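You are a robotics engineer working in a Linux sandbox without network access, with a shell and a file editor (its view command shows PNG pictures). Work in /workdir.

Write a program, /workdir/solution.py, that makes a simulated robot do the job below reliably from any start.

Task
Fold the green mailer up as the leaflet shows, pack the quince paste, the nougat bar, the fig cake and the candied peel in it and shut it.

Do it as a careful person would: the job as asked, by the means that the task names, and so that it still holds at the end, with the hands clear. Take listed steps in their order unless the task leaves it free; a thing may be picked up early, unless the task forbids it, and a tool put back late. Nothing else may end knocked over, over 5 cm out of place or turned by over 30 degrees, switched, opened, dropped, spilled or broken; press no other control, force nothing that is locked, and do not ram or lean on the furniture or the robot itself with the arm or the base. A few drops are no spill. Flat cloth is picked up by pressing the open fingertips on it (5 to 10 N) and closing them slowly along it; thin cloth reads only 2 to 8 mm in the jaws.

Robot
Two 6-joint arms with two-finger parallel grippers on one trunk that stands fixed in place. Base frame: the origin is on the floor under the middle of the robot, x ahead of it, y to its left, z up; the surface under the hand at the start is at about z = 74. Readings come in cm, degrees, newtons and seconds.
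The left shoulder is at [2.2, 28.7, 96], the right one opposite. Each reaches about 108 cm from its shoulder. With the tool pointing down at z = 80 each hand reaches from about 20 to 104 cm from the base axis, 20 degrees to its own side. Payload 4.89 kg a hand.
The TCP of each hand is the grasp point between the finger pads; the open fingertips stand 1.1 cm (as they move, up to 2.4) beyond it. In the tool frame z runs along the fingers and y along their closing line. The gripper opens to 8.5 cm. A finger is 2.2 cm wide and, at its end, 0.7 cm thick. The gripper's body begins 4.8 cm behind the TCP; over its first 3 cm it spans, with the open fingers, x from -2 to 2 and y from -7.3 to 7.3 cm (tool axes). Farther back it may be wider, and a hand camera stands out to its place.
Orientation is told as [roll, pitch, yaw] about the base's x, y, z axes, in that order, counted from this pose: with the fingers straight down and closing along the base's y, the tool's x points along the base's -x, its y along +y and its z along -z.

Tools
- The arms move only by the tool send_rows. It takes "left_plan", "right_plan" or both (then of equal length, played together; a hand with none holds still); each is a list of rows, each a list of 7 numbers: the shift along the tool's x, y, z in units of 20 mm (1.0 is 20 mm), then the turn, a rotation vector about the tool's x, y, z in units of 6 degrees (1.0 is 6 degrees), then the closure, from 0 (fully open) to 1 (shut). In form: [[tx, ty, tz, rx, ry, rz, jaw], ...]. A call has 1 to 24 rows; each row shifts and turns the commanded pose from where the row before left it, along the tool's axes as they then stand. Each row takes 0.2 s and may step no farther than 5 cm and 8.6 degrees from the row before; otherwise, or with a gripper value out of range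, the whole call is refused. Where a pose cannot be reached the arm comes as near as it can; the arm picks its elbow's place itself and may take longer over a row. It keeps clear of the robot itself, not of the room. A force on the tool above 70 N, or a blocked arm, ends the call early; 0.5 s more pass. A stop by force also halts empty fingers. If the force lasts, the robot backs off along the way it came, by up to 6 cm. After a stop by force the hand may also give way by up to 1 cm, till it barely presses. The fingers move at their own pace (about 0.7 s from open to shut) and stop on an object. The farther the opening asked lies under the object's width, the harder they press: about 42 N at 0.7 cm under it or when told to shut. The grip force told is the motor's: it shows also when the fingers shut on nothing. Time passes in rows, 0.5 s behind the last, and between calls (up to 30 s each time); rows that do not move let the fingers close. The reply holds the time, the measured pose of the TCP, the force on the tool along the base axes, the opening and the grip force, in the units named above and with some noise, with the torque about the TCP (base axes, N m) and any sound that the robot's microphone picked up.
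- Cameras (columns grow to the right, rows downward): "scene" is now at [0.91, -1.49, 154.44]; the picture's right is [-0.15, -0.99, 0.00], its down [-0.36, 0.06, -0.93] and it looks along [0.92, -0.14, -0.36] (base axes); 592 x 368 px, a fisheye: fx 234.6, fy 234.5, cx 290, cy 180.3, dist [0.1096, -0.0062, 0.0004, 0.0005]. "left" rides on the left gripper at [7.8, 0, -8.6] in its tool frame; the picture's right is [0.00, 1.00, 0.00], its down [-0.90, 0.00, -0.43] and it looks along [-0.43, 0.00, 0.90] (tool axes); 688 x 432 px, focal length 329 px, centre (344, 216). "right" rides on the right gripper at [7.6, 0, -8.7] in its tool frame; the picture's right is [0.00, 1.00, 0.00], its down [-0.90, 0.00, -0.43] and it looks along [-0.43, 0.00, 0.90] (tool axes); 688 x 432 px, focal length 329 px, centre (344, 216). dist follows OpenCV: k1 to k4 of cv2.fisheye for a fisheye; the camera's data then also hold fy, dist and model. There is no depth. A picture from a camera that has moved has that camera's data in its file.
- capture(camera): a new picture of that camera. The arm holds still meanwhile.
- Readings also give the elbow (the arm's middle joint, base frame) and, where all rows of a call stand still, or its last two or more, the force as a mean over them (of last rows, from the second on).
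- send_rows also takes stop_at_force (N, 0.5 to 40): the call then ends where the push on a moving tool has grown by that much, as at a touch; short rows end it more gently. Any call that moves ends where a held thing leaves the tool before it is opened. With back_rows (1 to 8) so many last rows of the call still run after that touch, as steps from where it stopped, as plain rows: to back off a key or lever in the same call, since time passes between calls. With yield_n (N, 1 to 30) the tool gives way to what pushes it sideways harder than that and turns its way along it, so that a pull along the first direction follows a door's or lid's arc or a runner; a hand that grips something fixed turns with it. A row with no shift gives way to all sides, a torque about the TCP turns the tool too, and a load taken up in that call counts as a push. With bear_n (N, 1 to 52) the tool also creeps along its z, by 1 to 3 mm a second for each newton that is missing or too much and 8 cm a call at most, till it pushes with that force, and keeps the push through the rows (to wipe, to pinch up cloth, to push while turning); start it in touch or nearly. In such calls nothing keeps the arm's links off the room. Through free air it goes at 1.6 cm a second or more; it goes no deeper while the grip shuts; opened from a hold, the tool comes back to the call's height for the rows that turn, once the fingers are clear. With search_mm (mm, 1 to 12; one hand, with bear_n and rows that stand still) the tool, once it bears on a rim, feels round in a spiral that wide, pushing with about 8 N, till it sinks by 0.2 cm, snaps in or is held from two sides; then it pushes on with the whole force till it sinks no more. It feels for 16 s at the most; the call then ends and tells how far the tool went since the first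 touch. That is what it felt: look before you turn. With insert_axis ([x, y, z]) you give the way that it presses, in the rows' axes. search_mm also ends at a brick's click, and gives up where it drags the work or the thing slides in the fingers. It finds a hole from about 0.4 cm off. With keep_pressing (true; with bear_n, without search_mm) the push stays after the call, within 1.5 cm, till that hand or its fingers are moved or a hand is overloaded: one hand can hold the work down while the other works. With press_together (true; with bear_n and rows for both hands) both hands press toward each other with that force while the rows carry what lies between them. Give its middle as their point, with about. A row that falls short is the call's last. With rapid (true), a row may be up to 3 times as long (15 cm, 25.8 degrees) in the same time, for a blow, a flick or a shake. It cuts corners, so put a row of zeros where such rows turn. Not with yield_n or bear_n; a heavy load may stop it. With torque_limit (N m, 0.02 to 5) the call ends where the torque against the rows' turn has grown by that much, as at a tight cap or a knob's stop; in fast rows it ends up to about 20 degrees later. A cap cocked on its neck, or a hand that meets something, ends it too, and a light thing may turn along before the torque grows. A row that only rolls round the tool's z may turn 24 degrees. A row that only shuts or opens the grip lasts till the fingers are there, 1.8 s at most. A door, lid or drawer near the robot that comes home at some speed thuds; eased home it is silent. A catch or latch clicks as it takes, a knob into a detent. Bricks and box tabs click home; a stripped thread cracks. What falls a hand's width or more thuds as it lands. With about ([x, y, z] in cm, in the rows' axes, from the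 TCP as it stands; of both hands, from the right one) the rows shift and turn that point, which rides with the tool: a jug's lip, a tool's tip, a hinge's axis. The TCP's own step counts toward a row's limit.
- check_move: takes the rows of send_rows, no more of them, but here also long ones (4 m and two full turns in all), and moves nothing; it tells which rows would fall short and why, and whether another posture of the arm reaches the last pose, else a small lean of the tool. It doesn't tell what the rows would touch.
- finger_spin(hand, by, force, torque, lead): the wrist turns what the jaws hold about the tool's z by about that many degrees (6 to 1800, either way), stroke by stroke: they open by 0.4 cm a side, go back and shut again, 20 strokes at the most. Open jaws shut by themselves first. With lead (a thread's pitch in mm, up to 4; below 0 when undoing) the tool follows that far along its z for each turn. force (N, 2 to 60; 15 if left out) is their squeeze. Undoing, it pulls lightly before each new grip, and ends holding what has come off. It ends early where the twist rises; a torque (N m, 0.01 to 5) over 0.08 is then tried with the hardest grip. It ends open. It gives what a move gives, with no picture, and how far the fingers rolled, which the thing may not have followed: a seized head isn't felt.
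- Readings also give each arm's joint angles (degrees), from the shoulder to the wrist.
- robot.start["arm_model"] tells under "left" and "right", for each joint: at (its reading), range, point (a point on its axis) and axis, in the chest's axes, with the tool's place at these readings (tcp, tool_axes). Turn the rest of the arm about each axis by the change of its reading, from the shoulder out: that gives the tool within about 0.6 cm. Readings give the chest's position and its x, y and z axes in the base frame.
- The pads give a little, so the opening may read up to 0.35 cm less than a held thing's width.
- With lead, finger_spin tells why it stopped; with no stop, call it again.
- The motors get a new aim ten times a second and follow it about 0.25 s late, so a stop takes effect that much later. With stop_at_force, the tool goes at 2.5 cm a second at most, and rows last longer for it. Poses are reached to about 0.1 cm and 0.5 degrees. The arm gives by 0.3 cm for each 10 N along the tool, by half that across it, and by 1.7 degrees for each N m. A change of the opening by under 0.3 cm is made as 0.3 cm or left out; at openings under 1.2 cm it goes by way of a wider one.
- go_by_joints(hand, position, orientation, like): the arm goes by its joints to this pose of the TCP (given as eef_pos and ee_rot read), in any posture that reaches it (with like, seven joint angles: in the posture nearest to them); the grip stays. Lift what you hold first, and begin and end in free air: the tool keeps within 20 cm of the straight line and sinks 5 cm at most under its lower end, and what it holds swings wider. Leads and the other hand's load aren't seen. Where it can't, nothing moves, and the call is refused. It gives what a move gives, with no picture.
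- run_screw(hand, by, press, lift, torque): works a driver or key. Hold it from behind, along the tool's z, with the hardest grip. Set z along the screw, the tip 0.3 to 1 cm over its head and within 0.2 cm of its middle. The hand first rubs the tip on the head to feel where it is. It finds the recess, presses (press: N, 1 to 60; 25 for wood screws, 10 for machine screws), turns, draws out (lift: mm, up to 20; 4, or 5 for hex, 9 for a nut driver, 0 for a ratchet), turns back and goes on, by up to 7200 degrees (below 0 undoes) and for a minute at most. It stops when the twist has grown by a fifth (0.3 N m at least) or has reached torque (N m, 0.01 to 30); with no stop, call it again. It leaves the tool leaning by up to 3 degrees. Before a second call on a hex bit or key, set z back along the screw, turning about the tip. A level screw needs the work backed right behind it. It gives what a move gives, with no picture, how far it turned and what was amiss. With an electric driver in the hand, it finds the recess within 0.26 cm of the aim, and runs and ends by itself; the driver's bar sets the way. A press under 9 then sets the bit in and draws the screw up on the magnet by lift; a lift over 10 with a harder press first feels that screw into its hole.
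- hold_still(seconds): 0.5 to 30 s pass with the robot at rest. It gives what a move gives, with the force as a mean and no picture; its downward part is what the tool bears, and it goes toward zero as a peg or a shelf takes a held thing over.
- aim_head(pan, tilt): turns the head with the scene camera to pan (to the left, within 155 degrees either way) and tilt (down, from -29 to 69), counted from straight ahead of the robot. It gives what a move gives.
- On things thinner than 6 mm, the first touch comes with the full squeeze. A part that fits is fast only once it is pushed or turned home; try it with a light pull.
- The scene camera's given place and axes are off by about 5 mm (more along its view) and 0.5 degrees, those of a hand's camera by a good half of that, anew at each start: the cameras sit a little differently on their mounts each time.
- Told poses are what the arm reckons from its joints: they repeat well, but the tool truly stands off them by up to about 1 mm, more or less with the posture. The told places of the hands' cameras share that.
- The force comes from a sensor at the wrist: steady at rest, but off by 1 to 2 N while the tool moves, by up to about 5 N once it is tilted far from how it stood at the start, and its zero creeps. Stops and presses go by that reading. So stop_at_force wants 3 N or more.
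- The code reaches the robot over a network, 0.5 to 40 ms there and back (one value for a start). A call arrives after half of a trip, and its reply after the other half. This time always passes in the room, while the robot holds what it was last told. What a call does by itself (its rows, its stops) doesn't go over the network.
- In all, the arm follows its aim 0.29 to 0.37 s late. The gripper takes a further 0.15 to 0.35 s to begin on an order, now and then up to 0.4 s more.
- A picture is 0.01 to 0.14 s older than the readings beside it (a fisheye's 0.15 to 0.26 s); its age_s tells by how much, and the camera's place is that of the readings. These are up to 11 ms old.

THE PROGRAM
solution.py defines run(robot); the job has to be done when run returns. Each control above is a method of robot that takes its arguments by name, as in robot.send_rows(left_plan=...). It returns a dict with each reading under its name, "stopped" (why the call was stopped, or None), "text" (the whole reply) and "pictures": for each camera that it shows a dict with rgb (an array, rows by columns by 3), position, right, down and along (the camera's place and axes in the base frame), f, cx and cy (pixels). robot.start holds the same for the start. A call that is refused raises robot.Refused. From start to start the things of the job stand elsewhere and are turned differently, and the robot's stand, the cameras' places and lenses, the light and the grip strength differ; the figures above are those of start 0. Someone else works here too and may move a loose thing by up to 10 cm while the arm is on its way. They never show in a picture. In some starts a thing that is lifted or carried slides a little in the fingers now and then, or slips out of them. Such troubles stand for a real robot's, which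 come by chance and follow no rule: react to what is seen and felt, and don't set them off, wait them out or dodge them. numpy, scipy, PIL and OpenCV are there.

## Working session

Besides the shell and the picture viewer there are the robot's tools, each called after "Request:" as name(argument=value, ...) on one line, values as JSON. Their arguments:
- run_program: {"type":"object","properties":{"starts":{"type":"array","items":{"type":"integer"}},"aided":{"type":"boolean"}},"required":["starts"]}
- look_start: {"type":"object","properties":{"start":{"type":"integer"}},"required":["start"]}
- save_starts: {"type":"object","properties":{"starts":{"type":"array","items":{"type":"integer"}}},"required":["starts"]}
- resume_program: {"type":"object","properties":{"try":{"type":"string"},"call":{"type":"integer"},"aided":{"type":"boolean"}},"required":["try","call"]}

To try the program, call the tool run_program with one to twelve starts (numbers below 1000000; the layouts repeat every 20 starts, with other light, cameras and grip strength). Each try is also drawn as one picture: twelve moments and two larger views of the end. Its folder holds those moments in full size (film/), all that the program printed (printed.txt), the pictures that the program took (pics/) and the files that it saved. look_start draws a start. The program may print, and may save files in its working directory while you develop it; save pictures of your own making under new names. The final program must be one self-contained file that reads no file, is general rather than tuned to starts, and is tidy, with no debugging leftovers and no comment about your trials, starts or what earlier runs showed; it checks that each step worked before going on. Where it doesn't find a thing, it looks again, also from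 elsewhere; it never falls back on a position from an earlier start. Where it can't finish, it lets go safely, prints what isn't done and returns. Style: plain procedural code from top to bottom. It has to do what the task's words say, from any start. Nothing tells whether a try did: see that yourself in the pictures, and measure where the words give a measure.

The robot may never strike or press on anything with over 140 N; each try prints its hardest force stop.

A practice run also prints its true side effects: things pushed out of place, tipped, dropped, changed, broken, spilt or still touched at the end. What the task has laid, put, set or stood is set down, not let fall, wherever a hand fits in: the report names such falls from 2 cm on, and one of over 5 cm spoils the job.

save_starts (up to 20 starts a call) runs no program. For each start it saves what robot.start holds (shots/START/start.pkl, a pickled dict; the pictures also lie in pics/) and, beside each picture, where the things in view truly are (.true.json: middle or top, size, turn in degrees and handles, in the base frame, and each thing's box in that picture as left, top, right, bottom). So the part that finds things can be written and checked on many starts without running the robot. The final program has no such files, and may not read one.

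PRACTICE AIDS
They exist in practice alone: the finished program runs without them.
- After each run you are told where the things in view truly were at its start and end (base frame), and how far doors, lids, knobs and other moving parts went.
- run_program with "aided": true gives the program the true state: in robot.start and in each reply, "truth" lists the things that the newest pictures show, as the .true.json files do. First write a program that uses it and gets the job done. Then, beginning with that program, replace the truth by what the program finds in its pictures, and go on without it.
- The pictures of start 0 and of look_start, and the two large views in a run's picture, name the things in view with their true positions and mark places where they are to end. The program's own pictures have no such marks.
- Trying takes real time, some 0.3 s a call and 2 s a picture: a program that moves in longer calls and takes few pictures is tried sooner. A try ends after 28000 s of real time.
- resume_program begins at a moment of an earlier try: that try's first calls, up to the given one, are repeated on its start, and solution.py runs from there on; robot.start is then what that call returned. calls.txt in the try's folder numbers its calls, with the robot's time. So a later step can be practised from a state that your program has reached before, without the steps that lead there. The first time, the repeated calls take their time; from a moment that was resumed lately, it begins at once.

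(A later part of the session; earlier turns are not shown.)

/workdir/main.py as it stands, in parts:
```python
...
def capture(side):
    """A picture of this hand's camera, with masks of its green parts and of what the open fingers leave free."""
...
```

```bash
cd /workdir && sed -n 420,820p solution.py
```

```text
    def errors(values, blur):
        return misfit(pictures, values[:3], dict(zip(folds, values[3:])), blur)

    expected, folds = dict(folds), dict(folds)
    for _ in range(2):
        for name in changed:
            folds.update(min(guesses(name), key=lambda guess: cost(place, {**folds, **guess})
                             + 0.05 * abs(guess[name] - expected[name])))
        place = settle(lambda place, blur: misfit(pictures, place, folds, blur), place, (0.2, 0.2, 0.6), [0.01] * 3,
                       blurs=(6, 4, 2))
    stiffness = [100 if name == 'floor' and name not in changed or 'top' in name else 0.1 for name in folds]
    values = settle(errors, [*place, *folds.values()], [0.1, 0.1, 0.3] + [2] * len(folds), [0.01] * 3 + stiffness,
                    blurs=(2, 1.5, 1, 0.7, 0.7))
    return values[:3], dict(zip(folds, values[3:]))


def take_pictures(poses):
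    move(poses, hold=2)
    return [capture(side) for side in HAND]


def survey(near=46, far=68, out=28):
    """Pictures of the whole table from both hands."""
    return [picture for x in (near, far)
            for picture in take_pictures({side: base_pose((out, x, 33), CAMERA_FRONT, OPEN, side) for side in HAND})]


def over_blank(place):
    """Pictures of the flat blank from its left and right."""
    middle = (*to_base((0, 4.5, 0), place)[:2], -90)
    return take_pictures({side: pose((18, -2, 31), turn(V, 10) @ CAMERA_OUTSIDE, OPEN, side, middle) for side in HAND})


def calibrate():
    """Find the blank, and from views with the wrists turned two ways, how each camera sits on its mount."""
    for where in ((46, 68, 28), (52, 76, 16), (42, 62, 40)):
        place = find_blank(survey(*where))
        if place is None:
            continue
        middle = (*to_base((0, 4.5, 0), place)[:2], -90)
        front = take_pictures({side: pose((15, -4, 31), CAMERA_FRONT, OPEN, side, middle) for side in HAND})
        sides = over_blank(place)
        first, second = find_blank(front), find_blank(sides)
        if first is None or second is None or np.hypot(*(first - second)[:2]) > 1.5:
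            continue
        nudges = [0.1, 0.1, 0.3] + [0.1, 0.1, 0.2, 0.2, 0.2, 0.3] * 2
        values = settle(lambda v, blur: misfit(front + sides, v[:3], FLAT, blur, {1: v[3:9], -1: v[9:]}),
                        [*second] + [0] * 12, nudges, [0.01] * 3 + [1] * 12)
        state.update(place=values[:3], mount={1: values[3:9], -1: values[9:]})
        state['edge'] = find_edge(sides)
        if state['edge']:
            return
    raise Trouble('the flat mailer on its table was not found')


def look(expected):
    """Look at the mailer from both sides and bring its place and folds up to date; some creases were just moved."""
    folds = {**state['folds'], **expected}
    slant = {1: -75 if any('wing' in name for name in expected) else -25, -1: 25}
    for _ in range(3):
        pictures = take_pictures({side: [look_pose(side), look_pose(side, slant[side])] for side in HAND})
        move({side: look_pose(side) for side in HAND})
        place, fitted = fit_mailer(pictures, state['place'], folds, expected)
        if agreement(pictures, place, fitted) < 0.85:
            around = [state['place'] + (x, y, yaw) for x in range(-12, 13, 3) for y in range(-12, 13, 3)
                      for yaw in range(-40, 41, 10)]
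            place = min(around, key=lambda place: np.square(misfit(pictures, place, folds, 2)).sum())
            place, fitted = fit_mailer(pictures, place, folds, expected)
        moved = np.hypot(*(place - state['place'])[:2])
        state['place'] = place
        if moved < 4 and agreement(pictures, place, fitted) > 0.75:
            state['folds'] = fitted
            return pictures
    raise Trouble('the mailer is not to be seen as it should be')


# ---------------------------------------------------------------- making room

def locate_sweets(names):
    """Survey the table, from other places too if need be, till these cartons are seen."""
    missing = set(names)
    for where in ((46, 68, 28), (54, 76, 42), (44, 66, 16), (58, 82, 28), (50, 72, 52)):
        found = find_sweets(survey(*where))
        state['sweets'].update(found)
        missing -= set(found)
        if not missing:
            return
    raise Trouble('not found: ' + ', '.join(sorted(missing)))


def on_sweet(name, place, quarter, pitch, gap=None, height=0.0):
    """The jaws on a carton at this place: across its length for an even quarter turn, else across its width."""
    size = SWEETS[name][0]
    squeeze = size[quarter % 2] - 0.5
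    return pose((0, 0, size[2] - 0.8 + height), turn(U, pitch) @ CAMERA_FRONT, gap or squeeze,
                place=place + vec(0, 0, 90 * quarter), shut_to=squeeze)


def best_quarter(name, side, quarters):
    """The grip that keeps the fingers off the other cartons and has the hand lean toward its shoulder or outward."""
    place, size = state['sweets'][name], SWEETS[name][0]

    def cost(quarter):
        grip = place + vec(0, 0, 90 * quarter)
        fingers = to_base([(way * (size[quarter % 2] / 2 + 1.5), 0, 0) for way in (1, -1)], grip)[:, :2]
        room = min(np.linalg.norm(fingers - other[:2], axis=1).min()
                   for other_name, other in state['sweets'].items() if other_name != name)
        return abs(wrap(grip[2] + 90 - side * np.interp(place[0], (70, 90), (50, 5)))) + 60 * max(0, 5.2 - room)

    return min(quarters, key=cost)


def pick(name, side, pitch, quarters):
    """Take a carton after a last look from just above it, and lift it a little. Returns the grip's quarter turn."""
    for _ in range(5):
        place, quarter = state['sweets'][name], best_quarter(name, side, quarters)
        wide = min(OPEN, SWEETS[name][0][quarter % 2] + 1.8)
        over = shifted(on_sweet(name, place, quarter, pitch, OPEN), back=7)
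        move({side: [shifted(over, 12 * W), over]}, hold=2)
        seen = find_sweets([capture(side)]).get(name)
        if seen is None:
            move({side: shifted(over, 14 * W)})
            locate_sweets([name])
            continue
        seen[2] = place[2] + wrap(seen[2] - place[2], 180)
        state['sweets'][name] = seen
        if np.hypot(*(seen - place)[:2]) > 1.5 or abs(seen[2] - place[2]) > 10:
            continue
        move({side: shifted(on_sweet(name, seen, quarter, pitch, wide), back=2.5)}, step=2)
        if not move({side: on_sweet(name, seen, quarter, pitch, wide)}, step=1, touch=6):
            move({side: on_sweet(name, seen, quarter, pitch)}, hold=5)
            if holding(side):
                move({side: on_sweet(name, seen, quarter, pitch, height=2.8)}, step=1, carrying=True)
                return quarter
        let_go(side, wide, back=7)
    raise Trouble(f'the {name} could not be picked up')


def free_of_others(name, spot):
    return all(np.hypot(*(spot[:2] - other[:2])) > 10.5 for key, other in state['sweets'].items() if key != name)


def well_placed(name):
    x, y, _ = place = state['sweets'][name]
    return 34 < -state['side'][name] * y < 58 and x < 82 and free_of_others(name, place)


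def set_aside(name):
    """Carry a carton low over the table to a free spot beside the work."""
    side = state['side'][name]
    quarter = pick(name, side, 20, range(4))
    place = state['sweets'][name]
    spots = [vec(x, -side * y, place[2]) for x in np.arange(state['edge'] + 9, 79, 3) for y in range(38, 55, 4)]
    spot = min((spot for spot in spots if free_of_others(name, spot)), key=lambda spot: np.linalg.norm(spot - place))
    move({side: on_sweet(name, spot, quarter, 20, height=2.8)}, step=2.5, hold=1, carrying=True)
    move({side: on_sweet(name, spot, quarter, 20)}, step=0.7, hold=1, touch=5, carrying=True)
    state['sweets'][name] = spot
    let_go(side, SWEETS[name][0][quarter % 2] + 1.4, back=7)
    move({side: shifted(state['aim'][side], 14 * W, gap=OPEN)})


# Inner corners of the blank's outline, each with the way that it opens. Two shut fingertips that stand on the table
# in a pair of opposite corners slide and turn the blank between them.
CORNER_PAIRS = [(((14.6 * side, -5.7), (side, -1)), ((-u * side, v), (-side, 1)))
                for side in (1, -1) for u, v in ((14.6, 5.7), (8.7, 21.6))]


def cage(corners, quarter, place, clear=0.25, height=-0.06):
    axes = turn(W, 90 * quarter) @ CAMERA_FRONT
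    reach = vec(tip_radius(axes, U), tip_radius(axes, V)) + clear
    return {side: pose((*(corner + opening * reach), height), axes, place=place)
            for side, (corner, opening) in zip(HAND, corners)}


def blank_way(goal, swing, pivot):
    """The blank's way: with its middle to the pivot, round by swing, and on to the goal once it faces right."""
    def about(yaw):
        return vec(*(pivot - (turn(W, yaw) @ vec(0, 4.5, 0))[:2]), yaw)

    start = state['place']
    if abs(swing) < 8 and abs(wrap(goal[2] - start[2])) < 8:
        return [start, vec(*goal[:2], start[2] + swing)]
    way = [start] + [about(start[2] + part) for part in np.linspace(0, swing, 9)]
    return way + [vec(*goal[:2], way[-1][2])] * int(abs(wrap(goal[2] - way[-1][2])) < 3)


def plan_stroke(goal):
    """The way and the corners that turn the blank farthest, with the hands abreast, in reach and on the table."""
    left_over, plans = wrap(goal[2] - state['place'][2]), []
    for limit, inward in product((75, 55, 35, 15), (20, 17, 14, 11)):
        way = blank_way(goal, np.clip(left_over, -limit, limit), vec(state['edge'] + inward, 0))
        quarter = round(wrap(-90 - (way[0][2] + way[-1][2]) / 2) / 90)
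        for corners in CORNER_PAIRS + [pair[::-1] for pair in CORNER_PAIRS]:
            tips = np.array([[hand[0][:2] for hand in cage(corners, quarter, place).values()] for place in way])
            span = tips[:, 1] - tips[:, 0]
            skew = np.degrees(np.abs(np.arctan2(span[:, 0], span[:, 1]))).max()
            reach = np.linalg.norm(tips - SHOULDERS, axis=2).max()
            beyond = max(0, state['edge'] + 0.3 - tips[..., 0].min(), reach - 92)
            strain = max(0, skew - 50) + 10 * beyond
            plans.append((10 * strain + 0.2 * skew + abs(wrap(goal[2] - way[-1][2])), corners, quarter, way))
    return min(plans, key=lambda plan: plan[0])


def slide_blank(goal):
    _, corners, quarter, way = plan_stroke(goal)

    def hands(*steps):
        return {side: [cage(corners, quarter, *step)[side] for step in steps] for side in HAND}

    move(hands((way[0], 1.2, 18), (way[0], 1.2, 1.2)), hold=1)
    move(hands((way[0], 1.2, 0.6), (way[0], 1.2)), step=0.2)
    move(hands((way[0],)), step=0.7)
    move(hands(*((place,) for place in way[1:])), step=0.8, swing=4, hold=1)
    move(hands((way[-1], 0.9), (way[-1], 0.9, 18)), step=3)
    state['place'] = way[-1]


def place_blank():
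    """Bring the blank square to the table's edge, with its front wall standing out over it."""
    goal = vec(state['edge'] + 7.5, 0, -90)
    for _ in range(8):
        place = find_blank(over_blank(state['place']))
        place = find_blank(survey()) if place is None else place
        if place is None:
            raise Trouble('the flat mailer is not to be seen')
        state['place'], off = place, place - goal
        if -0.6 < off[0] < 1.1 and abs(off[1]) < 4 and abs(wrap(off[2])) < 5:
            return
        attempt(slide_blank, goal)
    raise Trouble('the flat mailer could not be slid to the edge of the table')


# ---------------------------------------------------------------- folding the box
# Creases spring back to about six tenths of their fold, so each is bent well past square and held a moment.

def pressing(side, point, axes, gap, depth):
    """Poses above, just over and pressed on the flat card; depth is the give of the arm."""
    lowest = 0.75 * tip_radius(axes, W) + abs(axes[2, 1]) * gap / 2
    return [pose((*point, 0.3 + lowest + height), axes, gap, side) for height in (6, 0.8, -depth)]


def under_front(u, radius, angle, clear, beyond):
    """The right fingers under the blank's front edge, when that is swung up about a crease radius behind it."""
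    axes = turn(U, 30) @ CAMERA_FRONT
    edge = vec(u, -11.37 + radius * (1 - cos(angle)), radius * sin(angle))
    return pose(edge + axes @ vec(1.1 + clear, 0, beyond), axes)


def pushing(crease, along, normal, distance, axes, side=1):
    """The shut fingers against the back of a panel that runs along from its crease and is pushed to normal."""
    return pose(crease + distance * along - (0.15 + tip_radius(axes, normal)) * normal, axes, 0, side)


def start_back_crease():
    """Lift the overhanging front of the blank about the back crease, so that the lid stays off the table."""
    hold = pressing(-1, (3, 8.7), turn(U, -20) @ turn(V, 35) @ CAMERA_OUTSIDE, 0, 0.6)
    move({-1: hold[:2], 1: [under_front(3, 17, 0, 1.2, beyond) for beyond in (-8, -2)]}, hold=1)
    move({-1: hold[2], 1: [under_front(3, 17, 0, 1.2, 3.2), under_front(3, 17, 0, 0.55, 3.6)]}, step=1, hold=1)
    move({1: shifted(state['aim'][1], 4 * W)}, step=0.8)
    move({1: [under_front(3, 17, angle, 0, 2) for angle in range(20, 71, 10)]}, step=2, hold=2)
    wait(4)
    move({1: [under_front(3, 17, angle, 0, 2) for angle in range(60, 19, -10)]
          + [under_front(3, 17, 10, 1.5, 0)]}, step=3)
    move({-1: shifted(hold[1], 6 * W)}, step=2)


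def fold_front_wall():
    axes = turn(U, -33) @ CAMERA_FRONT
    hold = pressing(-1, (1, 1.6), axes, OPEN, 1.1)
    move({-1: pose((12, 4, 19), turn(U, -15) @ CAMERA_OUTSIDE, 0, -1),
          1: pose((12, -17, 15), turn(U, 20) @ CAMERA_FRONT)})
    if state['folds']['back wall'] < 15:
        start_back_crease()
    move({-1: [pose((1, 3.6, 10), axes, OPEN, -1), pose((1, 3, 6), axes, OPEN, -1)],
          1: [under_front(2.4, 5.72, 0, 1.5, -3), under_front(2.4, 5.72, 0, 1.2, 3.2)]}, hold=1)
    move({-1: hold[1:]}, step=1, hold=1)
    move({1: under_front(2.4, 5.72, 0, 0.55, 3.6)}, step=0.5)
    move({1: shifted(state['aim'][1], 3.6 * W)}, step=0.6)

    def at(angle):
        if angle <= 60:
            return under_front(2.4, 5.72, angle, 0, 1.8)
        lean = turn(U, np.interp(angle, (60, 120), (30, 35))) @ CAMERA_FRONT
        return pushing(vec(2.4 * (150 - angle) / 90, -5.65, 0.15), vec(0, -cos(angle), sin(angle)),
                       vec(0, sin(angle), cos(angle)), 3.8, lean)

    move({1: [at(angle) for angle in range(30, 136, 15)]}, step=1)
    move({1: [at(145), at(152)]}, step=0.3, hold=2)
    wait(6)
    move({1: [at(angle) for angle in range(140, 59, -20)] + [pose((8, -14, 11), turn(U, 20) @ CAMERA_FRONT)]})
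    move({-1: [pose((1, 3.6, 9), axes, OPEN, -1), pose((8, 0, 19), turn(U, -15) @ CAMERA_FRONT, OPEN, -1)]}, step=3)


def fold_back_wall():
    """Swing the lid over from behind, then slide down it to bend the back crease alone."""
    start = min(state['folds']['back wall'], 80)
    slant, steep = turn(V, 45) @ CAMERA_FRONT, turn(V, 10) @ CAMERA_FRONT

    def at(angle, distance=19.6, axes=slant, u=6.5, clear=0.0):
        normal = vec(0, -sin(angle), cos(angle))
        crease = vec(u, 5.65, 0.15) - (clear + 3.4 * max(0, cos(angle))) * normal
        return pushing(crease, vec(0, cos(angle), sin(angle)), normal, distance, axes)

    hold = pressing(-1, (17.8, 0), turn(V, 30) @ CAMERA_OUTSIDE, OPEN, 0.9)
    move({-1: hold[:2], 1: [aside(1), shifted(at(start, u=19, clear=1), 5 * W), at(start, u=15, clear=1)]}, hold=1)
    move({-1: hold[2]}, step=0.6)
    move({1: at(start, clear=1)}, step=1.5)
    move({1: [at(angle) for angle in range(40, 131, 10) if angle > start] + [at(139, 17, steep, 2)]}, step=3, hold=1)
    move({1: [at(145, 12, steep, 1), at(150, 7, steep, 1), at(154, 5, steep, 1)]}, step=1.5)
    move({1: at(160, 4.8, steep, 1)}, step=0.3, hold=1)
    wait(12)
    move({1: [at(150, 7, steep, 1), at(143, 12, steep, 1), at(136, 17, steep, 2)]
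          + [at(angle) for angle in (125, 110, 100, 90, 82)] + [pose((22, 9, 24), slant)]})
    move({-1: shifted(hold[0], back=8)})


FRONT_CORNER = dict(u=5.7, w=3.6, lean=30)


def front_pinch(side, gap=0.0, back=0.0, tip_up=0.0, u=3.5, w=2.8, lean=22):
    """This side's hand on the front wall; tip_up tips the box about its bottom edge on that side."""
    axes, pivot = turn(V, lean) @ CAMERA_OUTSIDE, vec(9.9, 0, 0)
    tip = vec(u, -5.7, w) - back * axes[:, 2]
    tipped = turn(V, tip_up)
    return pose(pivot + tipped @ (tip - pivot), tipped @ axes, gap, side, shut_to=0)


def grip_front(side, **where):
    move({side: [front_pinch(side, 4, 12, **where), front_pinch(side, 4, 4.5, **where)]})
    if move({side: front_pinch(side, 4, **where)}, step=1.5, touch=8):
        raise Trouble('the fingers met something over the front wall')
    set_jaws(side, 0)
    if not 0.15 < finger_gap(side) < 0.6:
        raise Trouble('the front wall is not between the fingers')


def let_go(side, gap=3.4, back=12):
    set_jaws(side, gap)
    move({side: shifted(state['aim'][side], back=back)}, step=3)


def fold_ears(side):
    """Fold the two ears of this side in over the floor, while the other hand holds the box."""
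    axes = turn(V, 54) @ CAMERA_FRONT

    def at(wall, angle, w):
        return pushing(vec(9.5, 5.65 * wall, w), vec(cos(angle), -wall * sin(angle), 0),
                       vec(-sin(angle), -wall * cos(angle), 0), 3.7, axes, side)

    grip_front(-side)
    for wall, name, lead in ((-1, 'front', [(20, -11, 10), (13, -11, 3)]),
                             (1, 'back', [(18.5, 0, 3), (18.5, 11, 2.6), (13.3, 11, 2.6)])):
        if state['folds'][f'{HAND[side]} {name} ear'] > 70:
            continue
        move({side: [aside(side)] + [pose(point, axes, 0, side) for point in lead]})
        move({side: [at(wall, angle, 2.6) for angle in (-35, 0, 20, 40, 60, 80, 100)]
              + [at(wall, 120, 2.2), at(wall, 135, 1.9), at(wall, 152, 1.6)]}, step=2.5, hold=2)
        wait(6)
        move({side: [at(wall, angle, 1.8) for angle in (120, 100, 80, 60)]
              + [pose((19, 3 * wall, 4), axes, 0, side)]}, step=3)
    move({side: aside(side)})
    let_go(-side)


def raise_side_wall(side):
    """Tip the box to get a finger under the side flap and crease its outer wall."""
    axes = turn(V, 48) @ CAMERA_FRONT

    def at(angle):
        return pushing(vec(9.83, 0, 0.15), vec(cos(angle), 0, sin(angle)), vec(-sin(angle), 0, cos(angle)),
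                       10, axes, side)

    move({side: [aside(side), pose((27, 0, 3), axes, 0, side)]})
    move({-side: [front_pinch(-side, tip_up=angle) for angle in (4, 8, 13)]}, step=1, swing=3, hold=1)
    move({side: pose((19.7, 0, 1.1), axes, 0, side)}, step=2)
    move({-side: [front_pinch(-side, tip_up=angle) for angle in (8, 4, 0)]}, step=1, swing=3, hold=1)
    move({side: [at(angle) for angle in (20, 30, 45, 60, 75, 90)]}, step=2, hold=1)
    move({side: [at(angle) for angle in (70, 50, 32)] + [pose((23, 0, 5), axes, 0, side)]}, step=3)


def roll_side_wall(side):
    """Roll the inner wall over the ears with the open jaws, and press its tabs into their slots."""
    def hand(lean):
        return turn(U, np.interp(lean, (34, 45), (9, 5))) @ turn(V, lean) @ CAMERA_FRONT

    def jaws(inner_tip, lean, gap):
        return pose(inner_tip + vec(cos(lean), 0, -sin(lean)) * gap / 2, hand(lean), gap, side)

    def lifting(angle):
        along, normal = vec(cos(angle), 0, sin(angle)), vec(-sin(angle), 0, cos(angle))
        return jaws(vec(10.22, 0, -0.24) + 9.8 * along - 0.2 * normal, 45, 5.5)

    def rolling(angle, lean, gap=None):
        top = vec(9.83 - 0.67 * sin(angle / 2), 0, 5.96 + 0.67 * cos(angle / 2))
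        tip = top + 3.3 * vec(-sin(angle), 0, cos(angle)) + 0.15 * vec(cos(angle), 0, sin(angle))
        tip += vec(0.5, 0, -0.5) * max(0, 1 - angle / 45)
        return jaws(tip, lean, gap or (9.98 - tip[0]) / cos(lean))

    def astride(w, gap, lean=0):
        return jaws(vec(9.98 - gap * cos(lean), 0, w + gap * sin(lean)), lean, gap)
```

```bash
cd /workdir && sed -n 820,1211p solution.py
```

```text
    clicks_before = state['clicks']
    move({side: pose((22, 0, 4.5), hand(45), 5.5, side)}, hold=2)
    move({side: [lifting(angle) for angle in (45, 60, 75)] + [rolling(angle, 45, 5.5) for angle in (0, 20)]}, step=2)
    move({side: [rolling(angle, 45, 5.5) for angle in (40, 60, 75, 90)]}, step=1.5, hold=1)
    for angle, lean in ((112, 34), (135, 22)):
        move({side: rolling(angle, lean)}, step=1, swing=5, hold=2)
    move({side: [astride(3.2, 3.2, 10), astride(1.2, 3.4)]}, step=0.7, swing=5, hold=2)
    # Rising while the jaws close lifts the tabs over the floor; sliding down in a light grip draws them into the slots.
    for w, gap in ((1.5, 2.8), (1.9, 2.3), (2.3, 1.8), (2.7, 1.3)):
        move({side: astride(w, gap)}, step=0.2, hold=2)
    full_grip = state['reply'][HAND[-side] + '_finger_force']
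    for w, grip in ((3, 15), (4.3, 20), (4.3, 12)):
        gap = 0.97 - 0.72 * grip / max(grip, full_grip)
        move({side: shifted(astride(w, 1), gap=state['aim'][side][2])}, step=0.5)
        set_jaws(side, gap)
        move({side: shifted(astride(0.3, 1), gap=gap)}, step=0.2, hold=4, touch=36)
        set_jaws(side, 2)
        if state['clicks'] > clicks_before:
            break
    move({side: shifted(astride(8, 1), gap=2)}, step=1)
    for v, w in ((0, 5.1), (-3, 4.9)):
        move({side: [pose((9.4, v, height), hand(0), 0, side) for height in (8.5, 7)]}, step=1.5, hold=3)
        move({side: pose((9.4, v, w), hand(0), 0, side)}, step=0.3, hold=2)
        move({side: pose((9.4, v, 8), hand(0), 0, side)}, step=1.5)
        if state['clicks'] >= clicks_before + 2:
            break
    move({side: [pose((10, -2, 11), hand(0), 0, side), aside(side)]})


def fold_side(side):
    grip_front(-side)
    if state['folds'][f'{HAND[side]} outer wall'] < 30:
        raise_side_wall(side)
    else:
        move({side: [aside(side), pose((25, 0, 5), turn(V, 45) @ CAMERA_FRONT, 0, side)]})
    roll_side_wall(side)
    let_go(-side)


def slide_box(goal):
    """Slide the box over the table by its front wall."""
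    grip_front(-1)
    state['place'] = goal
    move({-1: front_pinch(-1)}, step=1.2, swing=3, hold=1)
    let_go(-1)


def lid_lean():
    """How far the lid leans forward from upright."""
    return state['folds']['back wall'] + state['folds']['lid'] - 90


def lid_pinch(side, wall, lean, gap=0.0, back=0.0):
    """This side's hand on the lid's top corner, for this angle of the back wall and this forward lean of the lid."""
    axes = turn(U, lean) @ turn(V, 40) @ CAMERA_OUTSIDE
    tip = vec(5, 5.65 + 5.8 * cos(wall), 0.15 + 5.8 * sin(wall)) + turn(U, lean) @ W * 9.65
    return pose(tip - back * axes[:, 2], axes, gap, side, shut_to=0)


def grip_lid(side):
    wall, lean = state['folds']['back wall'], lid_lean()
    move({side: [lid_pinch(side, wall, lean, OPEN, back) for back in (9, 0.5)]}, step=3, hold=1)
    move({side: lid_pinch(side, wall, lean)}, hold=5)
    if not 0.15 < finger_gap(side) < 0.6:
        raise Trouble('the lid is not between the fingers')


def lean_lid_back():
    """Bend the lid back at its own crease, so that its wings stand clear of the side flaps and of the hands."""
    start = state['folds']['back wall'], lid_lean()
    grip_front(-1, **FRONT_CORNER)
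    grip_lid(1)
    move({1: [lid_pinch(1, *step) for step in np.linspace(start, (114, -13), 6)]}, step=0.7, swing=4, hold=1)
    wait(5)
    move({1: [lid_pinch(1, wall, -13) for wall in (103, 92)]}, step=0.7)
    let_go(1, gap=6, back=9)
    let_go(-1)


# ---------------------------------------------------------------- packing

# Each carton's row in the box (its v) and how far the hand leans away from the lid there.
ROWS = {'quince paste': (2.6, 25), 'nougat bar': (-1.9, 10), 'fig cake': (-1.9, 10), 'candied peel': (2.6, 25)}


def slot(name):
    return vec(7.05 - SWEETS[name][0][0] / 2, ROWS[name][0], 0.3)


def pack(name):
    """Set a carton in its corner, tilted a little so that the hand clears the side wall."""
    side, pitch, (length, _, height) = state['side'][name], ROWS[name][1], SWEETS[name][0]
    tilt = turn(V, -8)

    def at(bottom, gap=length - 0.5):
        tip = bottom + length / 2 * sin(8) * W + tilt @ W * (height - 0.8)
        return pose(tip, tilt @ turn(U, pitch) @ CAMERA_FRONT, gap, side, shut_to=length - 0.5)

    move({side: pose((30, -2, 22), CAMERA_FRONT, OPEN, side)})
    pick(name, side, pitch, (0, 2))
    home = slot(name)
    way = [vec(30, -2, 2.6), vec(21, -2, 2.6), vec(18, -2, 7.3), home + 7 * W, home + 2.5 * W]
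    move({side: [at(bottom) for bottom in way]}, step=2.5, hold=1, carrying=True)
    if not holding(side):
        raise Trouble(f'the {name} slipped out')
    move({side: at(home + 0.1 * W)}, step=0.7, hold=1, touch=6, carrying=True)
    set_jaws(side, length + 0.4)
    move({side: [at(home + tilt @ W * 7, length + 0.4), at(home + 12 * W, length + 0.4), aside(side, OPEN)]}, step=2.5)


def find_again(name):
    """A carton's place in the mailer's frame. One that fell is looked for from straight above the side wall, too."""
    side = state['side'][name]
    del state['sweets'][name]
    state['sweets'].update(find_sweets(look({}), 2.05))
    if name in state['fallen']:
        move({side: pose((9.7, 2.5, 19), CAMERA_FRONT, OPEN, side)}, hold=2)
        state['sweets'].update(find_sweets([capture(side)], 2.05))
        move({side: look_pose(side)})
    if name not in state['sweets']:
        locate_sweets([name])
    return vec(*(state['sweets'][name] - state['place'])[:2], 0) @ turn(W, state['place'][2])


def seat(name):
    """Topple a carton that fell into the box with a fingertip, and draw it to its corner."""
    side, axes = state['side'][name], turn(V, -8) @ turn(U, ROWS[name][1]) @ CAMERA_FRONT
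    for _ in range(4):
        middle = find_again(name) * (side, 1, 0)
        way = slot(name) * (1, 1, 0) - middle
        inward = (way - 4 * U) / np.linalg.norm(way - 4 * U)
        tip = np.clip(middle - inward, (1, -4, 8.5), (7.8, 3.6, 8.5))
        over = pose(tip, axes, 0, side)
        grip_front(-side, **FRONT_CORNER)
        move({side: [shifted(over, 8 * W), over]}, step=3, hold=1)
        move({side: shifted(over, -7 * W)}, step=1, touch=4)
        tip[2] += state['aim'][side][0][2] - over[0][2] - 0.22
        lying = tip[2] < 4.5
        move({side: pose(tip + (way if lying else 4.5 * inward - 0.4 * W), axes, 0, side)}, step=0.5, touch=20)
        move({side: [shifted(state['aim'][side], 13 * W), aside(side)]}, step=3)
        let_go(-side)
        if lying and np.linalg.norm(way) < 0.8:
            return


# ---------------------------------------------------------------- shutting the lid

def lid_top(lean):
    """The middle of the tuck flap's crease, with the lid leaning forward from upright by this angle."""
    return vec(0, 5.65 - 10.94 * sin(lean), 5.95 + 10.94 * cos(lean))


def fold_wing(side):
    """Fold this side's wing forward, while the other hand sets the lid upright and holds it so."""
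    axes = turn(V, 50) @ CAMERA_FRONT

    def at(angle):
        return pushing(vec(8.7, 5.6, np.interp(angle, (95, 155), (12.6, 11.5))), vec(cos(angle), -sin(angle), 0),
                       vec(-sin(angle), -cos(angle), 0), 4, axes, side)

    grip_lid(-side)
    move({-side: lid_pinch(-side, 90, 0)}, step=1, swing=4)
    move({side: [aside(side), pose((20, 10, 13), axes, 0, side), at(-35)]})
    move({side: [at(angle) for angle in (0, 20, 45, 70, 95, 120, 140, 158)]}, step=1, hold=2)
    wait(6)
    move({side: [at(angle) for angle in (130, 110, 90, 70)] + [pose((18, 1, 13), axes, 0, side), aside(side)]}, step=2)
    let_go(-side, gap=6, back=9)


def fold_tuck():
    """Pinch the tuck flap and turn it forward about its crease, leaning the lid back to give the wrist room."""
    def at(fold, lean, gap=0.0, back=0.0):
        flap = turn(U, fold + lean)
        axes = flap @ turn(V, 10) @ CAMERA_OUTSIDE
        return pose(lid_top(lean) + flap @ vec(3, 0, 1.7) - back * axes[:, 2], axes, gap, shut_to=0)

    start = max(0.0, state['folds']['tuck flap']), lid_lean()
    grip_front(-1, **FRONT_CORNER)
    move({1: [at(*start, OPEN, 7), at(*start, OPEN, 0.5)]}, step=3, hold=1)
    move({1: at(*start)}, hold=5)
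    if not 0.15 < finger_gap(1) < 0.6:
        raise Trouble('the tuck flap is not between the fingers')
    move({1: [at(*p) for p in np.linspace(start, (124, -44), 13)]}, swing=5, hold=1)
    wait(6)
    move({1: [at(*p) for p in np.linspace((114, -44), (71, -14), 7)]}, swing=5)
    let_go(1, gap=4.2, back=7)
    move({1: pose((12, -4, 26), turn(U, 20) @ turn(V, 20) @ CAMERA_OUTSIDE, OPEN)})
    let_go(-1)


def shut_lid():
    """Carry the lid down with the jaws astride its top corner, one finger on the lid and one on the tuck flap."""
    def hand(pitch, far_tip, gap):
        axes = turn(U, pitch) @ CAMERA_OUTSIDE
        return pose(far_tip + axes[:, 1] * gap / 2, axes, gap)

    def behind(lean, v=0.0, w=0.0, gap=OPEN):
        return hand(np.interp(lean, (-20, 12), (0, -28)), lid_top(lean) + vec(1, 0.3 + v, w - 1.3), gap)

    def astride(lean, fold, reach=3.2):
        pitch = max(-20, lean - (180 - fold) / 2)
        spread = pitch - lean + 180 - fold
        gap = reach * (sin(spread) + cos(spread) * sin(lean - pitch) / cos(lean - pitch)) + 0.3
        near_tip = lid_top(lean) + turn(U, lean + fold) @ vec(1, 0.15, reach)
        return hand(pitch, near_tip + turn(U, pitch) @ V * gap, gap)

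    def on_lid(lean, pitch, gap):
        return hand(pitch, vec(1, 5.65, 5.95) + turn(U, lean) @ vec(0, 0.15, 7.75), gap)

    def backstop(v=0.0, w=0.0):
        axes = turn(W, 35) @ turn(V, 55) @ CAMERA_FRONT
        return pose((-1, 5.8 + tip_radius(axes, V) + v, 2.8 + w), axes, 0, -1)

    lean = lid_lean()
    grip_front(-1, **FRONT_CORNER)
    move({1: [behind(lean, 2, 7), behind(lean, 2)]}, step=3, hold=1)
    move({1: [behind(angle) for angle in np.linspace(lean, 12, 4)]}, step=1, hold=1)
    for gap in (7.5, 6.5, 5.6):
        move({1: behind(12, gap=gap)}, hold=3)
    for step in ((13, 72, 4.3), (14, 82, 4.2), (15, 92, 4.0), (16, 102, 3.7), (17, 111, 3.3)):
        move({1: astride(*step)}, step=0.7, swing=4, hold=3)
        if state['reply']['right_finger_force'] > 12:
            raise Trouble('the tuck flap is caught on its edge')
    let_go(-1, back=10)
    beside = pose((24, 8, 17), turn(W, 20) @ turn(V, 40) @ CAMERA_FRONT, 0, -1)
    move({-1: [aside(-1), beside, backstop(6, 3), backstop(1.5)]})
    move({-1: backstop()}, step=0.5, hold=1)
    move({1: [astride(angle, 111) for angle in (26, 35, 44, 53)]}, step=0.7, swing=4)
    if move({1: [astride(angle, 111) for angle in (59, 65, 71)]}, step=0.4, swing=4, hold=1, touch=9):
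        raise Trouble('the lid met something on its way down')
    move({1: [on_lid(72, 24, 4.2), on_lid(74, 10, 4.6)]}, step=0.5, swing=4)
    move({1: [on_lid(angle, 5, 5.5) for angle in (80, 86, 93)]}, step=0.3, swing=4, touch=14)
    wait(4)
    move({1: shifted(state['aim'][1], 8 * W), -1: [backstop(5, 3), beside]}, step=3)


def press_lid():
    """Press home a lid whose tuck flap is in but not down."""
    move({1: [aside(1), pose((1, -3, 14), CAMERA_FRONT), pose((1, -3, 10), CAMERA_FRONT)]})
    move({1: pose((1, -3, 5.3), CAMERA_FRONT)}, step=0.3, touch=14)
    wait(4)
    move({1: pose((1, -3, 14), CAMERA_FRONT)}, step=3)


def open_lid():
    """Swing a half-shut lid open with a finger under its tuck flap, while the other hand holds the box down."""
    axes, start = turn(V, 55) @ CAMERA_FRONT, lid_lean()

    def at(lean, u=5.0, clear=0.0):
        flap = turn(U, lean + state['folds']['tuck flap'])
        crease = lid_top(lean) + u * U - (clear + 3.4 * max(0, flap[2, 1])) * flap[:, 1]
        return pushing(crease, flap[:, 2], flap[:, 1], 3.3, axes)

    hold = [pose(tip, turn(V, 40) @ CAMERA_FRONT, 0, -1) for tip in ((14, -4, 12), (9.4, -4, 7.4), (9.1, -4, 5.6))]
    move({-1: [aside(-1)] + hold[:2], 1: [aside(1), at(start, 16, 0.5), at(start, 12, 0.5)]}, hold=1)
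    move({-1: hold[2]}, step=0.2, touch=12)
    move({1: at(start, clear=0.5)}, step=0.6)
    move({1: [at(lean) for lean in np.linspace(start, -45, 9)]}, step=1.5, hold=2)
    wait(4)
    move({1: [at(lean) for lean in (-30, -15, 0, 15)] + [at(15, 16, 1), aside(1)]}, step=2)
    move({-1: [hold[0], aside(-1)]}, step=3)


# ---------------------------------------------------------------- the job

def back_off():
    """Set down a carton that is still held, let go, and draw both hands back and up."""
    for side in HAND:
        if holding(side) and finger_gap(side) > 2.5:
            position = state['aim'][side][0]
            move({side: shifted(state['aim'][side], W * (TABLE + 2 - position[2]))}, step=0.7, touch=5)
    move({side: shifted(state['aim'][side], gap=min(OPEN, finger_gap(side) + 1.5)) for side in HAND}, hold=4)
    clear = TABLE + 26
    move({side: shifted(aim, back=7 * (aim[0][2] < clear)) for side, aim in state['aim'].items()}, step=1.5)
    move({side: shifted(aim, W * max(0, clear - aim[0][2])) for side, aim in state['aim'].items()}, step=3)


def attempt(action, *arguments):
    try:
        action(*arguments)
        return True
    except (Trouble, state['robot'].Refused) as trouble:
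        print('Backing off:', trouble)
        back_off()
        return False


def fold(creases, action, *arguments, along=()):
    """Carry out a fold, and again while a crease stands amiss.

    creases tells the least, the usual and the greatest angle of each; along tells where other creases usually end up.
    """
    for _ in range(3):
        attempt(action, *arguments)
        look(dict(along, **{name: usual for name, (_, usual, _) in creases.items()}))
        amiss = [name for name, (least, _, most) in creases.items() if not least < state['folds'][name] < most]
        if not amiss:
            return
    raise Trouble('not folded as it should be: ' + ', '.join(amiss))


def make_room():
    calibrate()
    locate_sweets(SWEETS)
    for first, second in (('quince paste', 'candied peel'), ('nougat bar', 'fig cake')):
        side = 1 if state['sweets'][first][1] < state['sweets'][second][1] else -1
        state['side'].update({first: side, second: -side})
    for _ in range(4):
        for name in sorted(SWEETS, key=lambda name: abs(state['sweets'][name][1])):
            if not well_placed(name):
                attempt(set_aside, name)
        locate_sweets(SWEETS)
        if all(map(well_placed, SWEETS)):
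            return
    raise Trouble('the cartons could not be moved out of the way')


def place_box(y=0.0):
    """Slide the box square to the robot, well on the table and at this y."""
    attempt(slide_box, vec(max(state['edge'] + 10, 55), y, -90))
    look({})


def fold_box():
    place_blank()
    fold({'front wall': (76, 86, 120)}, fold_front_wall, along={'floor': 0, 'back wall': 33})
    fold({'back wall': (84, 92, 120)}, fold_back_wall, along={'floor': 0, 'left back ear': -25, 'right back ear': -25})
    place_box()
    fold({'lid': (-40, -7, 0)}, lean_lid_back)
    for side, hand in HAND.items():
        fold({hand + ' front ear': (70, 88, 120), hand + ' back ear': (70, 88, 120)}, fold_ears, side)
    for side, hand in reversed(HAND.items()):
        clicks = state['clicks']
        for _ in range(2):
            if state['clicks'] == clicks:
                fold({hand + ' outer wall': (82, 90, 100)}, fold_side, side)


def pack_box():
    for name in ROWS:
        for _ in range(4):
            set_down = attempt(pack, name)
            if not set_down:
                state['fallen'].add(name)
            u, v, _ = find_again(name)
            if abs(u) < 9.5 and abs(v) < 6.5:
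                break
            if abs(u) < 19 and v < 16:
                place_box(state['place'][1] + 22 * np.sign(u) - u)
        else:
            raise Trouble(f'the {name} is not in the mailer')
        if not set_down:
            attempt(seat, name)
            look({})
        if abs(state['place'][1]) > 3:
            place_box()


def shut_box():
    for side, hand in HAND.items():
        fold({hand + ' wing': (74, 90, 130)}, fold_wing, side, along={'lid': 0})
    for _ in range(3):
        if lid_lean() > 15:
            fold({'lid': (-45, 0, 15)}, open_lid, along={'tuck flap': 40})
            place_box()
        fold({'tuck flap': (54, 72, 120)}, fold_tuck, along={'lid': -14})
        attempt(shut_lid)
        look({'lid': 90, 'tuck flap': 90})
        if 68 < state['folds']['lid'] <= 85:
            fold({'lid': (85, 90, 180)}, press_lid)
        if state['folds']['lid'] > 85:
            return
    raise Trouble('the lid does not stay shut')


def run(robot):
    state.update(robot=robot, reply=robot.start, clicks=0, folds=dict(FLAT), sweets={}, side={},
                 fallen=set(), mount={side: np.zeros(6) for side in HAND})
    state['aim'] = {side: (*measured(side), OPEN) for side in HAND}
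    steps = {'make room': make_room, 'fold the mailer': fold_box, 'pack it': pack_box, 'shut it': shut_box}
    try:
        for name in list(steps):
            steps[name]()
            del steps[name]
        print('The mailer is folded, packed and shut.')
    except (Trouble, robot.Refused) as trouble:
        print(f'Not done: {", ".join(steps)} ({trouble}).')
        try:
            back_off()
        except (Trouble, robot.Refused) as trouble:
            print('The hands could not be drawn clear:', trouble)
```

```bash
cd /workdir && awk '{print}' runs/081_start418/calls.txt | sed -n 50,140p | awk '{printf "%s | ", $0} NR%4==0{print ""}'; echo; awk '{print $4, $5, $6, $7}' runs/081_start418/calls.txt | sort | uniq -c; cat runs/081_start418/pics/240_right.json; cat dev.py
```

```text
50 73.8 s send_rows | 51 75.9 s send_rows | 52 77.0 s send_rows | 53 82.7 s send_rows | 
54 83.9 s send_rows | 55 86.1 s send_rows | 56 87.8 s send_rows | 57 89.7 s send_rows | 
58 93.6 s send_rows | 59 93.7 s capture | 60 93.7 s capture | 61 99.5 s send_rows | 
62 100.8 s send_rows | 63 103.0 s send_rows | 64 104.1 s send_rows | 65 109.6 s send_rows | 
66 115.2 s send_rows | 67 116.9 s send_rows | 68 119.2 s send_rows | 69 122.8 s send_rows | 
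70 122.8 s capture | 71 122.8 s capture | 72 126.3 s send_rows | 73 128.6 s send_rows | 
74 130.9 s send_rows | 75 132.7 s send_rows | 76 136.2 s send_rows | 77 140.7 s hold_still | 
78 142.8 s send_rows | 79 144.4 s send_rows | 80 148.3 s send_rows | 81 150.6 s send_rows | 
82 151.8 s send_rows | 83 153.7 s send_rows | 84 157.6 s send_rows | 85 159.8 s send_rows | 
86 166.3 s hold_still | 87 169.6 s send_rows | 88 173.1 s send_rows | 89 177.4 s send_rows | 
90 177.4 s capture | 91 177.4 s capture | 92 179.0 s send_rows | 93 185.3 s send_rows | 
94 186.7 s send_rows | 95 188.6 s send_rows | 96 194.1 s send_rows | 97 196.2 s send_rows | 
98 198.9 s send_rows | 99 200.5 s send_rows | 100 213.0 s hold_still | 101 217.7 s send_rows | 
102 219.2 s send_rows | 103 224.5 s send_rows | 104 224.6 s capture | 105 224.6 s capture | 
106 226.2 s send_rows | 107 229.8 s send_rows | 108 232.3 s send_rows | 109 234.8 s send_rows | 
110 237.5 s send_rows | 111 239.6 s send_rows | 112 241.1 s send_rows | 113 243.9 s send_rows | 
114 243.9 s capture | 115 243.9 s capture | 116 245.5 s send_rows | 117 248.2 s send_rows | 
118 250.7 s send_rows | 119 253.3 s send_rows | 120 255.4 s send_rows | 121 257.3 s send_rows | 
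122 259.4 s send_rows | 123 265.0 s hold_still | 124 266.5 s send_rows | 125 269.0 s send_rows | 
126 270.4 s send_rows | 127 272.7 s send_rows | 128 274.2 s send_rows | 129 276.9 s send_rows | 
130 277.0 s capture | 131 277.0 s capture | 132 278.6 s send_rows | 133 281.4 s send_rows | 
134 283.9 s send_rows | 135 286.3 s send_rows | 136 291.1 s send_rows | 137 294.4 s send_rows | 
138 301.0 s hold_still | 139 303.1 s send_rows | 140 306.8 s send_rows | 
     60 capture   
     12 hold_still   
    299 send_rows   
{"position": [41.9, -22.87, 108.21], "right": [-0.8857, 0.4641, -0.002], "down": [0.3426, 0.6566, 0.672], "along": [0.3132, 0.5945, -0.7406], "f": 328.9, "cx": 344.0, "cy": 216.0, "age_s": 0.128}import os,pickle,inspect,time,traceback,copy
exec(compile(open('/workdir/main.py').read(),'main.py','exec'))
np.set_printoptions(precision=2,suppress=True,linewidth=200)
DEV=dict(n=0,truth={},prev={},k=0)
def log(*a):
    with open('log.txt','a') as f: print(*a,file=f)
def trace(*a):
    with open('trace.txt','a') as f: print(*a,file=f)
def fm(v,n=1): return ' '.join(f'{x:.{n}f}' for x in v)
def sh(n): return ''.join(w[0] for w in n.split()).upper() if n!='lid' else n
def where():
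    return '<'.join(f'{f.function}:{f.lineno}' for f in inspect.stack(0) if f.filename=='main.py' and f.function not in('move','wait','attempt','run','fold'))[:70]
class Proxy:
    def __init__(s,r): s.r=r; s.start=r.start; s.Refused=r.Refused
    def __getattr__(s,name):
        def f(*a,**k):
            r=getattr(s.r,name)(*a,**k); DEV['n']+=1
            for t in r.get('truth',[]) if name=='capture' else []: DEV['truth'][t['name'].replace('green mailer ','')]=dict(t,n=DEV['n'])
            if name!='capture':
                ex=[l for l in r['text'].split('\n') if l and not l.startswith(('clock','left_','right_','chest','head pan','left joints','right joints','stops so far'))]
                o=f"#{DEV['n']} [{r['clock']:.0f}] {where()}"
                pl=state.get('place'); pl=(0,0,-90) if pl is None else pl; B=turn(W,pl[2])
                for h in('left','right'):
                    R=Rotation.from_euler('xyz',r[h+'_ee_rot'],degrees=True).as_matrix()@np.diag([-1,1,-1]); g=r[h+'_finger_gap']
                    p=(vec(*r[h+'_eef_pos'])+R[:,2]*tip_length(g)-vec(pl[0],pl[1],74))@B
                    o+=f" |{h[0]} {fm(p)} F {fm(vec(*r[h+'_contact_force'])@B,0)} g{g:.2f}/{r[h+'_finger_force']:.0f}"
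                trace(o,*ex)
                if ex and not(k.get('stop_at_force') and not r['stopped'] and 'heard' not in r['text']): log('  !!',f"#{DEV['n']}",where(),' / '.join(ex)[:170])
                DEV['t']=r['clock']
            return r
        return f
def keep(tag,**k):
    pickle.dump(dict(state={a:b for a,b in state.items() if a!='robot'},truth=DEV['truth'],n=DEV['n'],**k),open(f"s{DEV['n']:04d}_{tag}.pkl",'wb'))
def slim(P): return [{k:v for k,v in p.items() if k not in('smooth','green','free','telling')} for p in P]
def cmp_place():
    m=DEV['truth'].get('green mailer')
    if not m or state.get('place') is None: return f"place {fm(state['place'])}" if state.get('place') is not None else ''
    return f"place {fm(state['place'])} err {fm(state['place'][:2]-m['centre'][:2],2)} {wrap(state['place'][2]-m['yaw']):.1f}"+(f" TILT {m['tilt']}" if m['tilt'] else '')
_look=look
def look(expected,*a,**k):
    before=copy.deepcopy({x:state[x] for x in('place','folds')}); P=None
    try: P=_look(expected,*a,**k); return P
    finally:
        P=P or DEV['pics']; state['robot'].capture(camera='scene')
        o=f"#{DEV['n']} [{DEV['t']:.0f}] look {cmp_place()} ag {agreement(P,state['place'],state['folds']):.2f} clicks {state['clicks']}"
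        for n,a in state['folds'].items():
            t=DEV['truth'].get(n.replace('wing','lid wing'),{}).get('now',a)
            if n in expected or abs(t-DEV['prev'].get(n,(0,0))[1])>3 or abs(a-DEV['prev'].get(n,(0,0))[0])>3: o+=f' {sh(n)}={a:.0f}/{t:.0f}'; DEV['prev'][n]=a,t
        log(o); keep('look',before=before,expected=expected,pics=slim(P))
_tp=take_pictures
def take_pictures(p):
    DEV['pics']=P=_tp(p); return P
_fs=find_sweets
def find_sweets(P,*a):
    f=_fs(P,*a); T=DEV['truth']
    log(f"#{DEV['n']} sweets",' '.join(f"{n[0]}:{fm(v,0)}"+(f"({fm(v[:2]-T[n]['centre'][:2])} {wrap(v[2]-T[n]['yaw'],180):.0f})" if n in T else '') for n,v in f.items()))
    return f
def watch(names):
    for n in names:
        if n not in globals(): continue
        def w(*a,_f=globals()[n],_n=n,**k):
            keep(_n)
            try: return _f(*a,**k)
            except Trouble as e: log('TROUBLE',_n,e); raise
            finally:
                if _n in('calibrate',): log(f"#{DEV['n']}",_n,cmp_place(),'edge',state.get('edge'),state['mount'])
                if _n in('place_blank',): log(f"#{DEV['n']} [{DEV['t']:.0f}]",_n,cmp_place())
                if _n in('slide_blank',): log(f"#{DEV['n']}",_n,fm(state['place']))
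                if _n in('set_aside','pack'): log(f"#{DEV['n']}",_n,a[0])
        globals()[n]=w
watch('calibrate make_room set_aside place_blank slide_blank start_back_crease fold_front_wall fold_back_wall slide_box lean_lid_back fold_ears fold_side pack seat fold_wing fold_tuck shut_lid'.split())
_run=run
def run(robot):
    try: _run(Proxy(robot))
    except Exception: log(traceback.format_exc()[-600:])
def resume(robot,path):
    d=pickle.load(open(path,'rb')); state.update(d['state'],robot=Proxy(robot)); state.setdefault('fallen',set()); DEV['n']=d['n']; DEV['t']=0
def snap(cams,names,tag=''):
    T={}
    for c in cams:
        for t in state['robot'].capture(camera=c).get('truth',[]): T[t['name'].replace('green mailer ','')]=t
    log(f"#{DEV['n']}",tag,' '.join(f"{sh(n)}={t['now']:.1f}" for n,t in sorted(T.items()) if 'now' in t and any(k in n for k in names)),
        (f"tilt {T['green mailer']['tilt']}" if T.get('green mailer',{}).get('tilt') else ''))
def snapping(func,cams,names):
    mv=move
    def m(*a,**k):
        r=mv(*a,**k); fr=inspect.stack(0)
        if any(f.function==func for f in fr[1:3]): snap(cams,names,open('trace.txt').read().strip().split('\n')[-1].split('<')[0].split(']')[-1][:24]+' |'+open('trace.txt').read().strip().split('\n')[-1].split('|',1)[1][:80])
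        return r
    globals()['move']=m
```

```bash
cd /workdir && cp solution.py main_v4.py && cat > solution.py <<'EOF'
def run(robot):
    print(robot.start['text'])
    for c in ('scene','right','left'):
        robot.capture(camera=c)
EOF
```

```text
(no output)
```

Request:
resume_program(try="081_start418", call=54)

```text
start 418: the program ran to its end; ended at 84 s after 3 calls; force stops 1, the hardest at 70 N; side effects: none; picture: runs/082_start418/film.png
truly, at the start (base frame, cm): green mailer middle [61.4, -8.2, 74.1], turned 180.0 degrees; quince paste middle [49.1, 22.9, 74.9], turned 37.0 degrees; green mailer inside top [61.4, -8.6, 74.3], turned 180.0 degrees; nougat bar middle [58.2, 40.0, 74.8], turned 167.0 degrees; fig cake middle [50.8, -47.0, 74.9], turned 58.0 degrees; candied peel middle [43.0, -31.4, 74.8], turned 87.0 degrees; green mailer tuck flap middle [61.4, -33.2, 74.1], turned to -0.0 degrees (shut 90.0, open 0.0); green mailer lid middle [61.4, -25.2, 74.1], turned to -0.0 degrees (shut 90.0, open 0.0); green mailer right lid wing middle [50.5, -25.2, 74.1], turned to 0.0 degrees (shut 90.0, open 0.0); green mailer back wall middle [61.4, -16.8, 74.1], turned to -0.0 degrees (shut 90.0, open 0.0); green mailer left lid wing middle [72.2, -25.2, 74.1], turned to 0.0 degrees (shut 90.0, open 0.0); green mailer right back ear middle [49.4, -16.6, 74.1], turned to 0.0 degrees (shut 90.0, open 0.0); green mailer right front ear middle [49.4, 0.2, 74.1], turned to -0.0 degrees (shut 90.0, open 0.0); green mailer front wall middle [61.4, 0.3, 74.1], turned to 0.0 degrees (shut 90.0, open 0.0); green mailer left back ear middle [73.4, -16.6, 74.1], turned to 0.0 degrees (shut 90.0, open 0.0); green mailer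 right outer wall middle [48.6, -8.2, 74.1], turned to -0.0 degrees (shut 90.0, open 0.0)
truly, at the end (base frame, cm): green mailer middle [56.4, 4.2, 74.2], turned -164.0 degrees; quince paste middle [47.0, 38.0, 74.9], turned 37.0 degrees; green mailer inside top [56.5, 3.8, 74.3], turned -164.0 degrees; nougat bar middle [58.2, 40.0, 74.8], turned 167.0 degrees; fig cake middle [50.8, -47.0, 74.9], turned 58.0 degrees; candied peel middle [59.1, -37.9, 74.8], turned 85.0 degrees; green mailer left front ear middle [65.5, 15.6, 74.2], turned to 0.0 degrees (shut 90.0, open 0.0); green mailer right lid wing middle [50.7, -15.2, 74.2], turned to 0.0 degrees (shut 90.0, open 0.0); green mailer left wall top middle [71.7, 8.6, 74.2], turned to 0.0 degrees (shut 90.0, open 0.0); green mailer left inner wall middle [74.8, 9.5, 74.2], turned to 0.0 degrees (shut 90.0, open 0.0); green mailer left outer wall middle [68.6, 7.7, 74.2], turned to 0.0 degrees (shut 90.0, open 0.0); green mailer tuck flap middle [63.3, -19.8, 74.2], turned to 0.0 degrees (shut 90.0, open 0.0); green mailer lid middle [61.1, -12.1, 74.2], turned to -0.0 degrees (shut 90.0, open 0.0); green mailer right back ear middle [47.2, -7.3, 74.2], turned to 0.0 degrees (shut 90.0, open 0.0); green mailer left back ear middle [70.2, -0.6, 74.2], turned to 0.0 degrees (shut 90.0, open 0.0); green mailer front wall middle [54.0, 12.3, 74.2], turned to 0.0 degrees (shut 90.0, open 0.0)
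truly, parts that move: green mailer tuck flap turns from 90 (shut) to 0 (open) degrees: -0 at the start, -0.1 to -0 on the way, 0 at the end; green mailer lid turns from 90 (shut) to 0 (open) degrees: -0 at the start, -0 to -0 on the way, -0 at the end; green mailer right lid wing turns from 90 (shut) to 0 (open) degrees: 0 at the start, 0 to 0 on the way, 0 at the end; green mailer back wall turns from 90 (shut) to 0 (open) degrees: -0 at the start, -0 to -0 on the way, 0 at the end; green mailer left lid wing turns from 90 (shut) to 0 (open) degrees: 0 at the start, 0 to 0 on the way, 0 at the end; green mailer right back ear turns from 90 (shut) to 0 (open) degrees: 0 at the start, 0 to 0 on the way, 0 at the end; green mailer right front ear turns from 90 (shut) to 0 (open) degrees: -0 at the start, -0 to -0 on the way, 0 at the end; green mailer front wall turns from 90 (shut) to 0 (open) degrees: 0 at the start, 0 to 0 on the way, 0 at the end
clock: 83.9
left_eef_pos: [70.12, 15.2, 76.46]
left_ee_rot: [0.1, 0.0, 16.4]
left_contact_force: [-0.1, 0.6, -0.1]
left_torque: [-0.1, -0.01, 0.0]
left_finger_gap: 0.0
left_finger_force: 30.4
left_joint angles: [11.6, 43.3, 0.0, 88.8, 132.1, 90.1, 28.0]
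left_elbow: [34.4, 35.41, 126.91]
right_eef_pos: [53.2, -20.13, 76.36]
right_ee_rot: [0.1, 0.3, 15.9]
right_contact_force: [-0.4, 0.8, -0.9]
right_torque: [-0.14, -0.07, 0.0]
right_finger_gap: 0.0
right_finger_force: 21.5
right_joint angles: [9.9, 27.2, 0.0, 120.5, 147.4, 89.9, -5.9]
right_elbow: [25.0, -37.99, 133.81]
left joints allow a turn about the tool's z of: [200.0, -140.0]
right joints allow a turn about the tool's z of: [180.0, -170.0]
chest position: [0.01, 0.0, 95.97]
chest axes: [[1.0, 0.0002, 0.0], [-0.0002, 1.0, 0.0001], [0.0, -0.0001, 1.0]]
head pan, tilt: [0.9, 60.5]
stops so far: 1, the hardest at 70 N
stopped in row 4 (right hand): the force on the tool passed its limit at 70 N (the readings are from after the stop); the commanded pose is now the measured one
```

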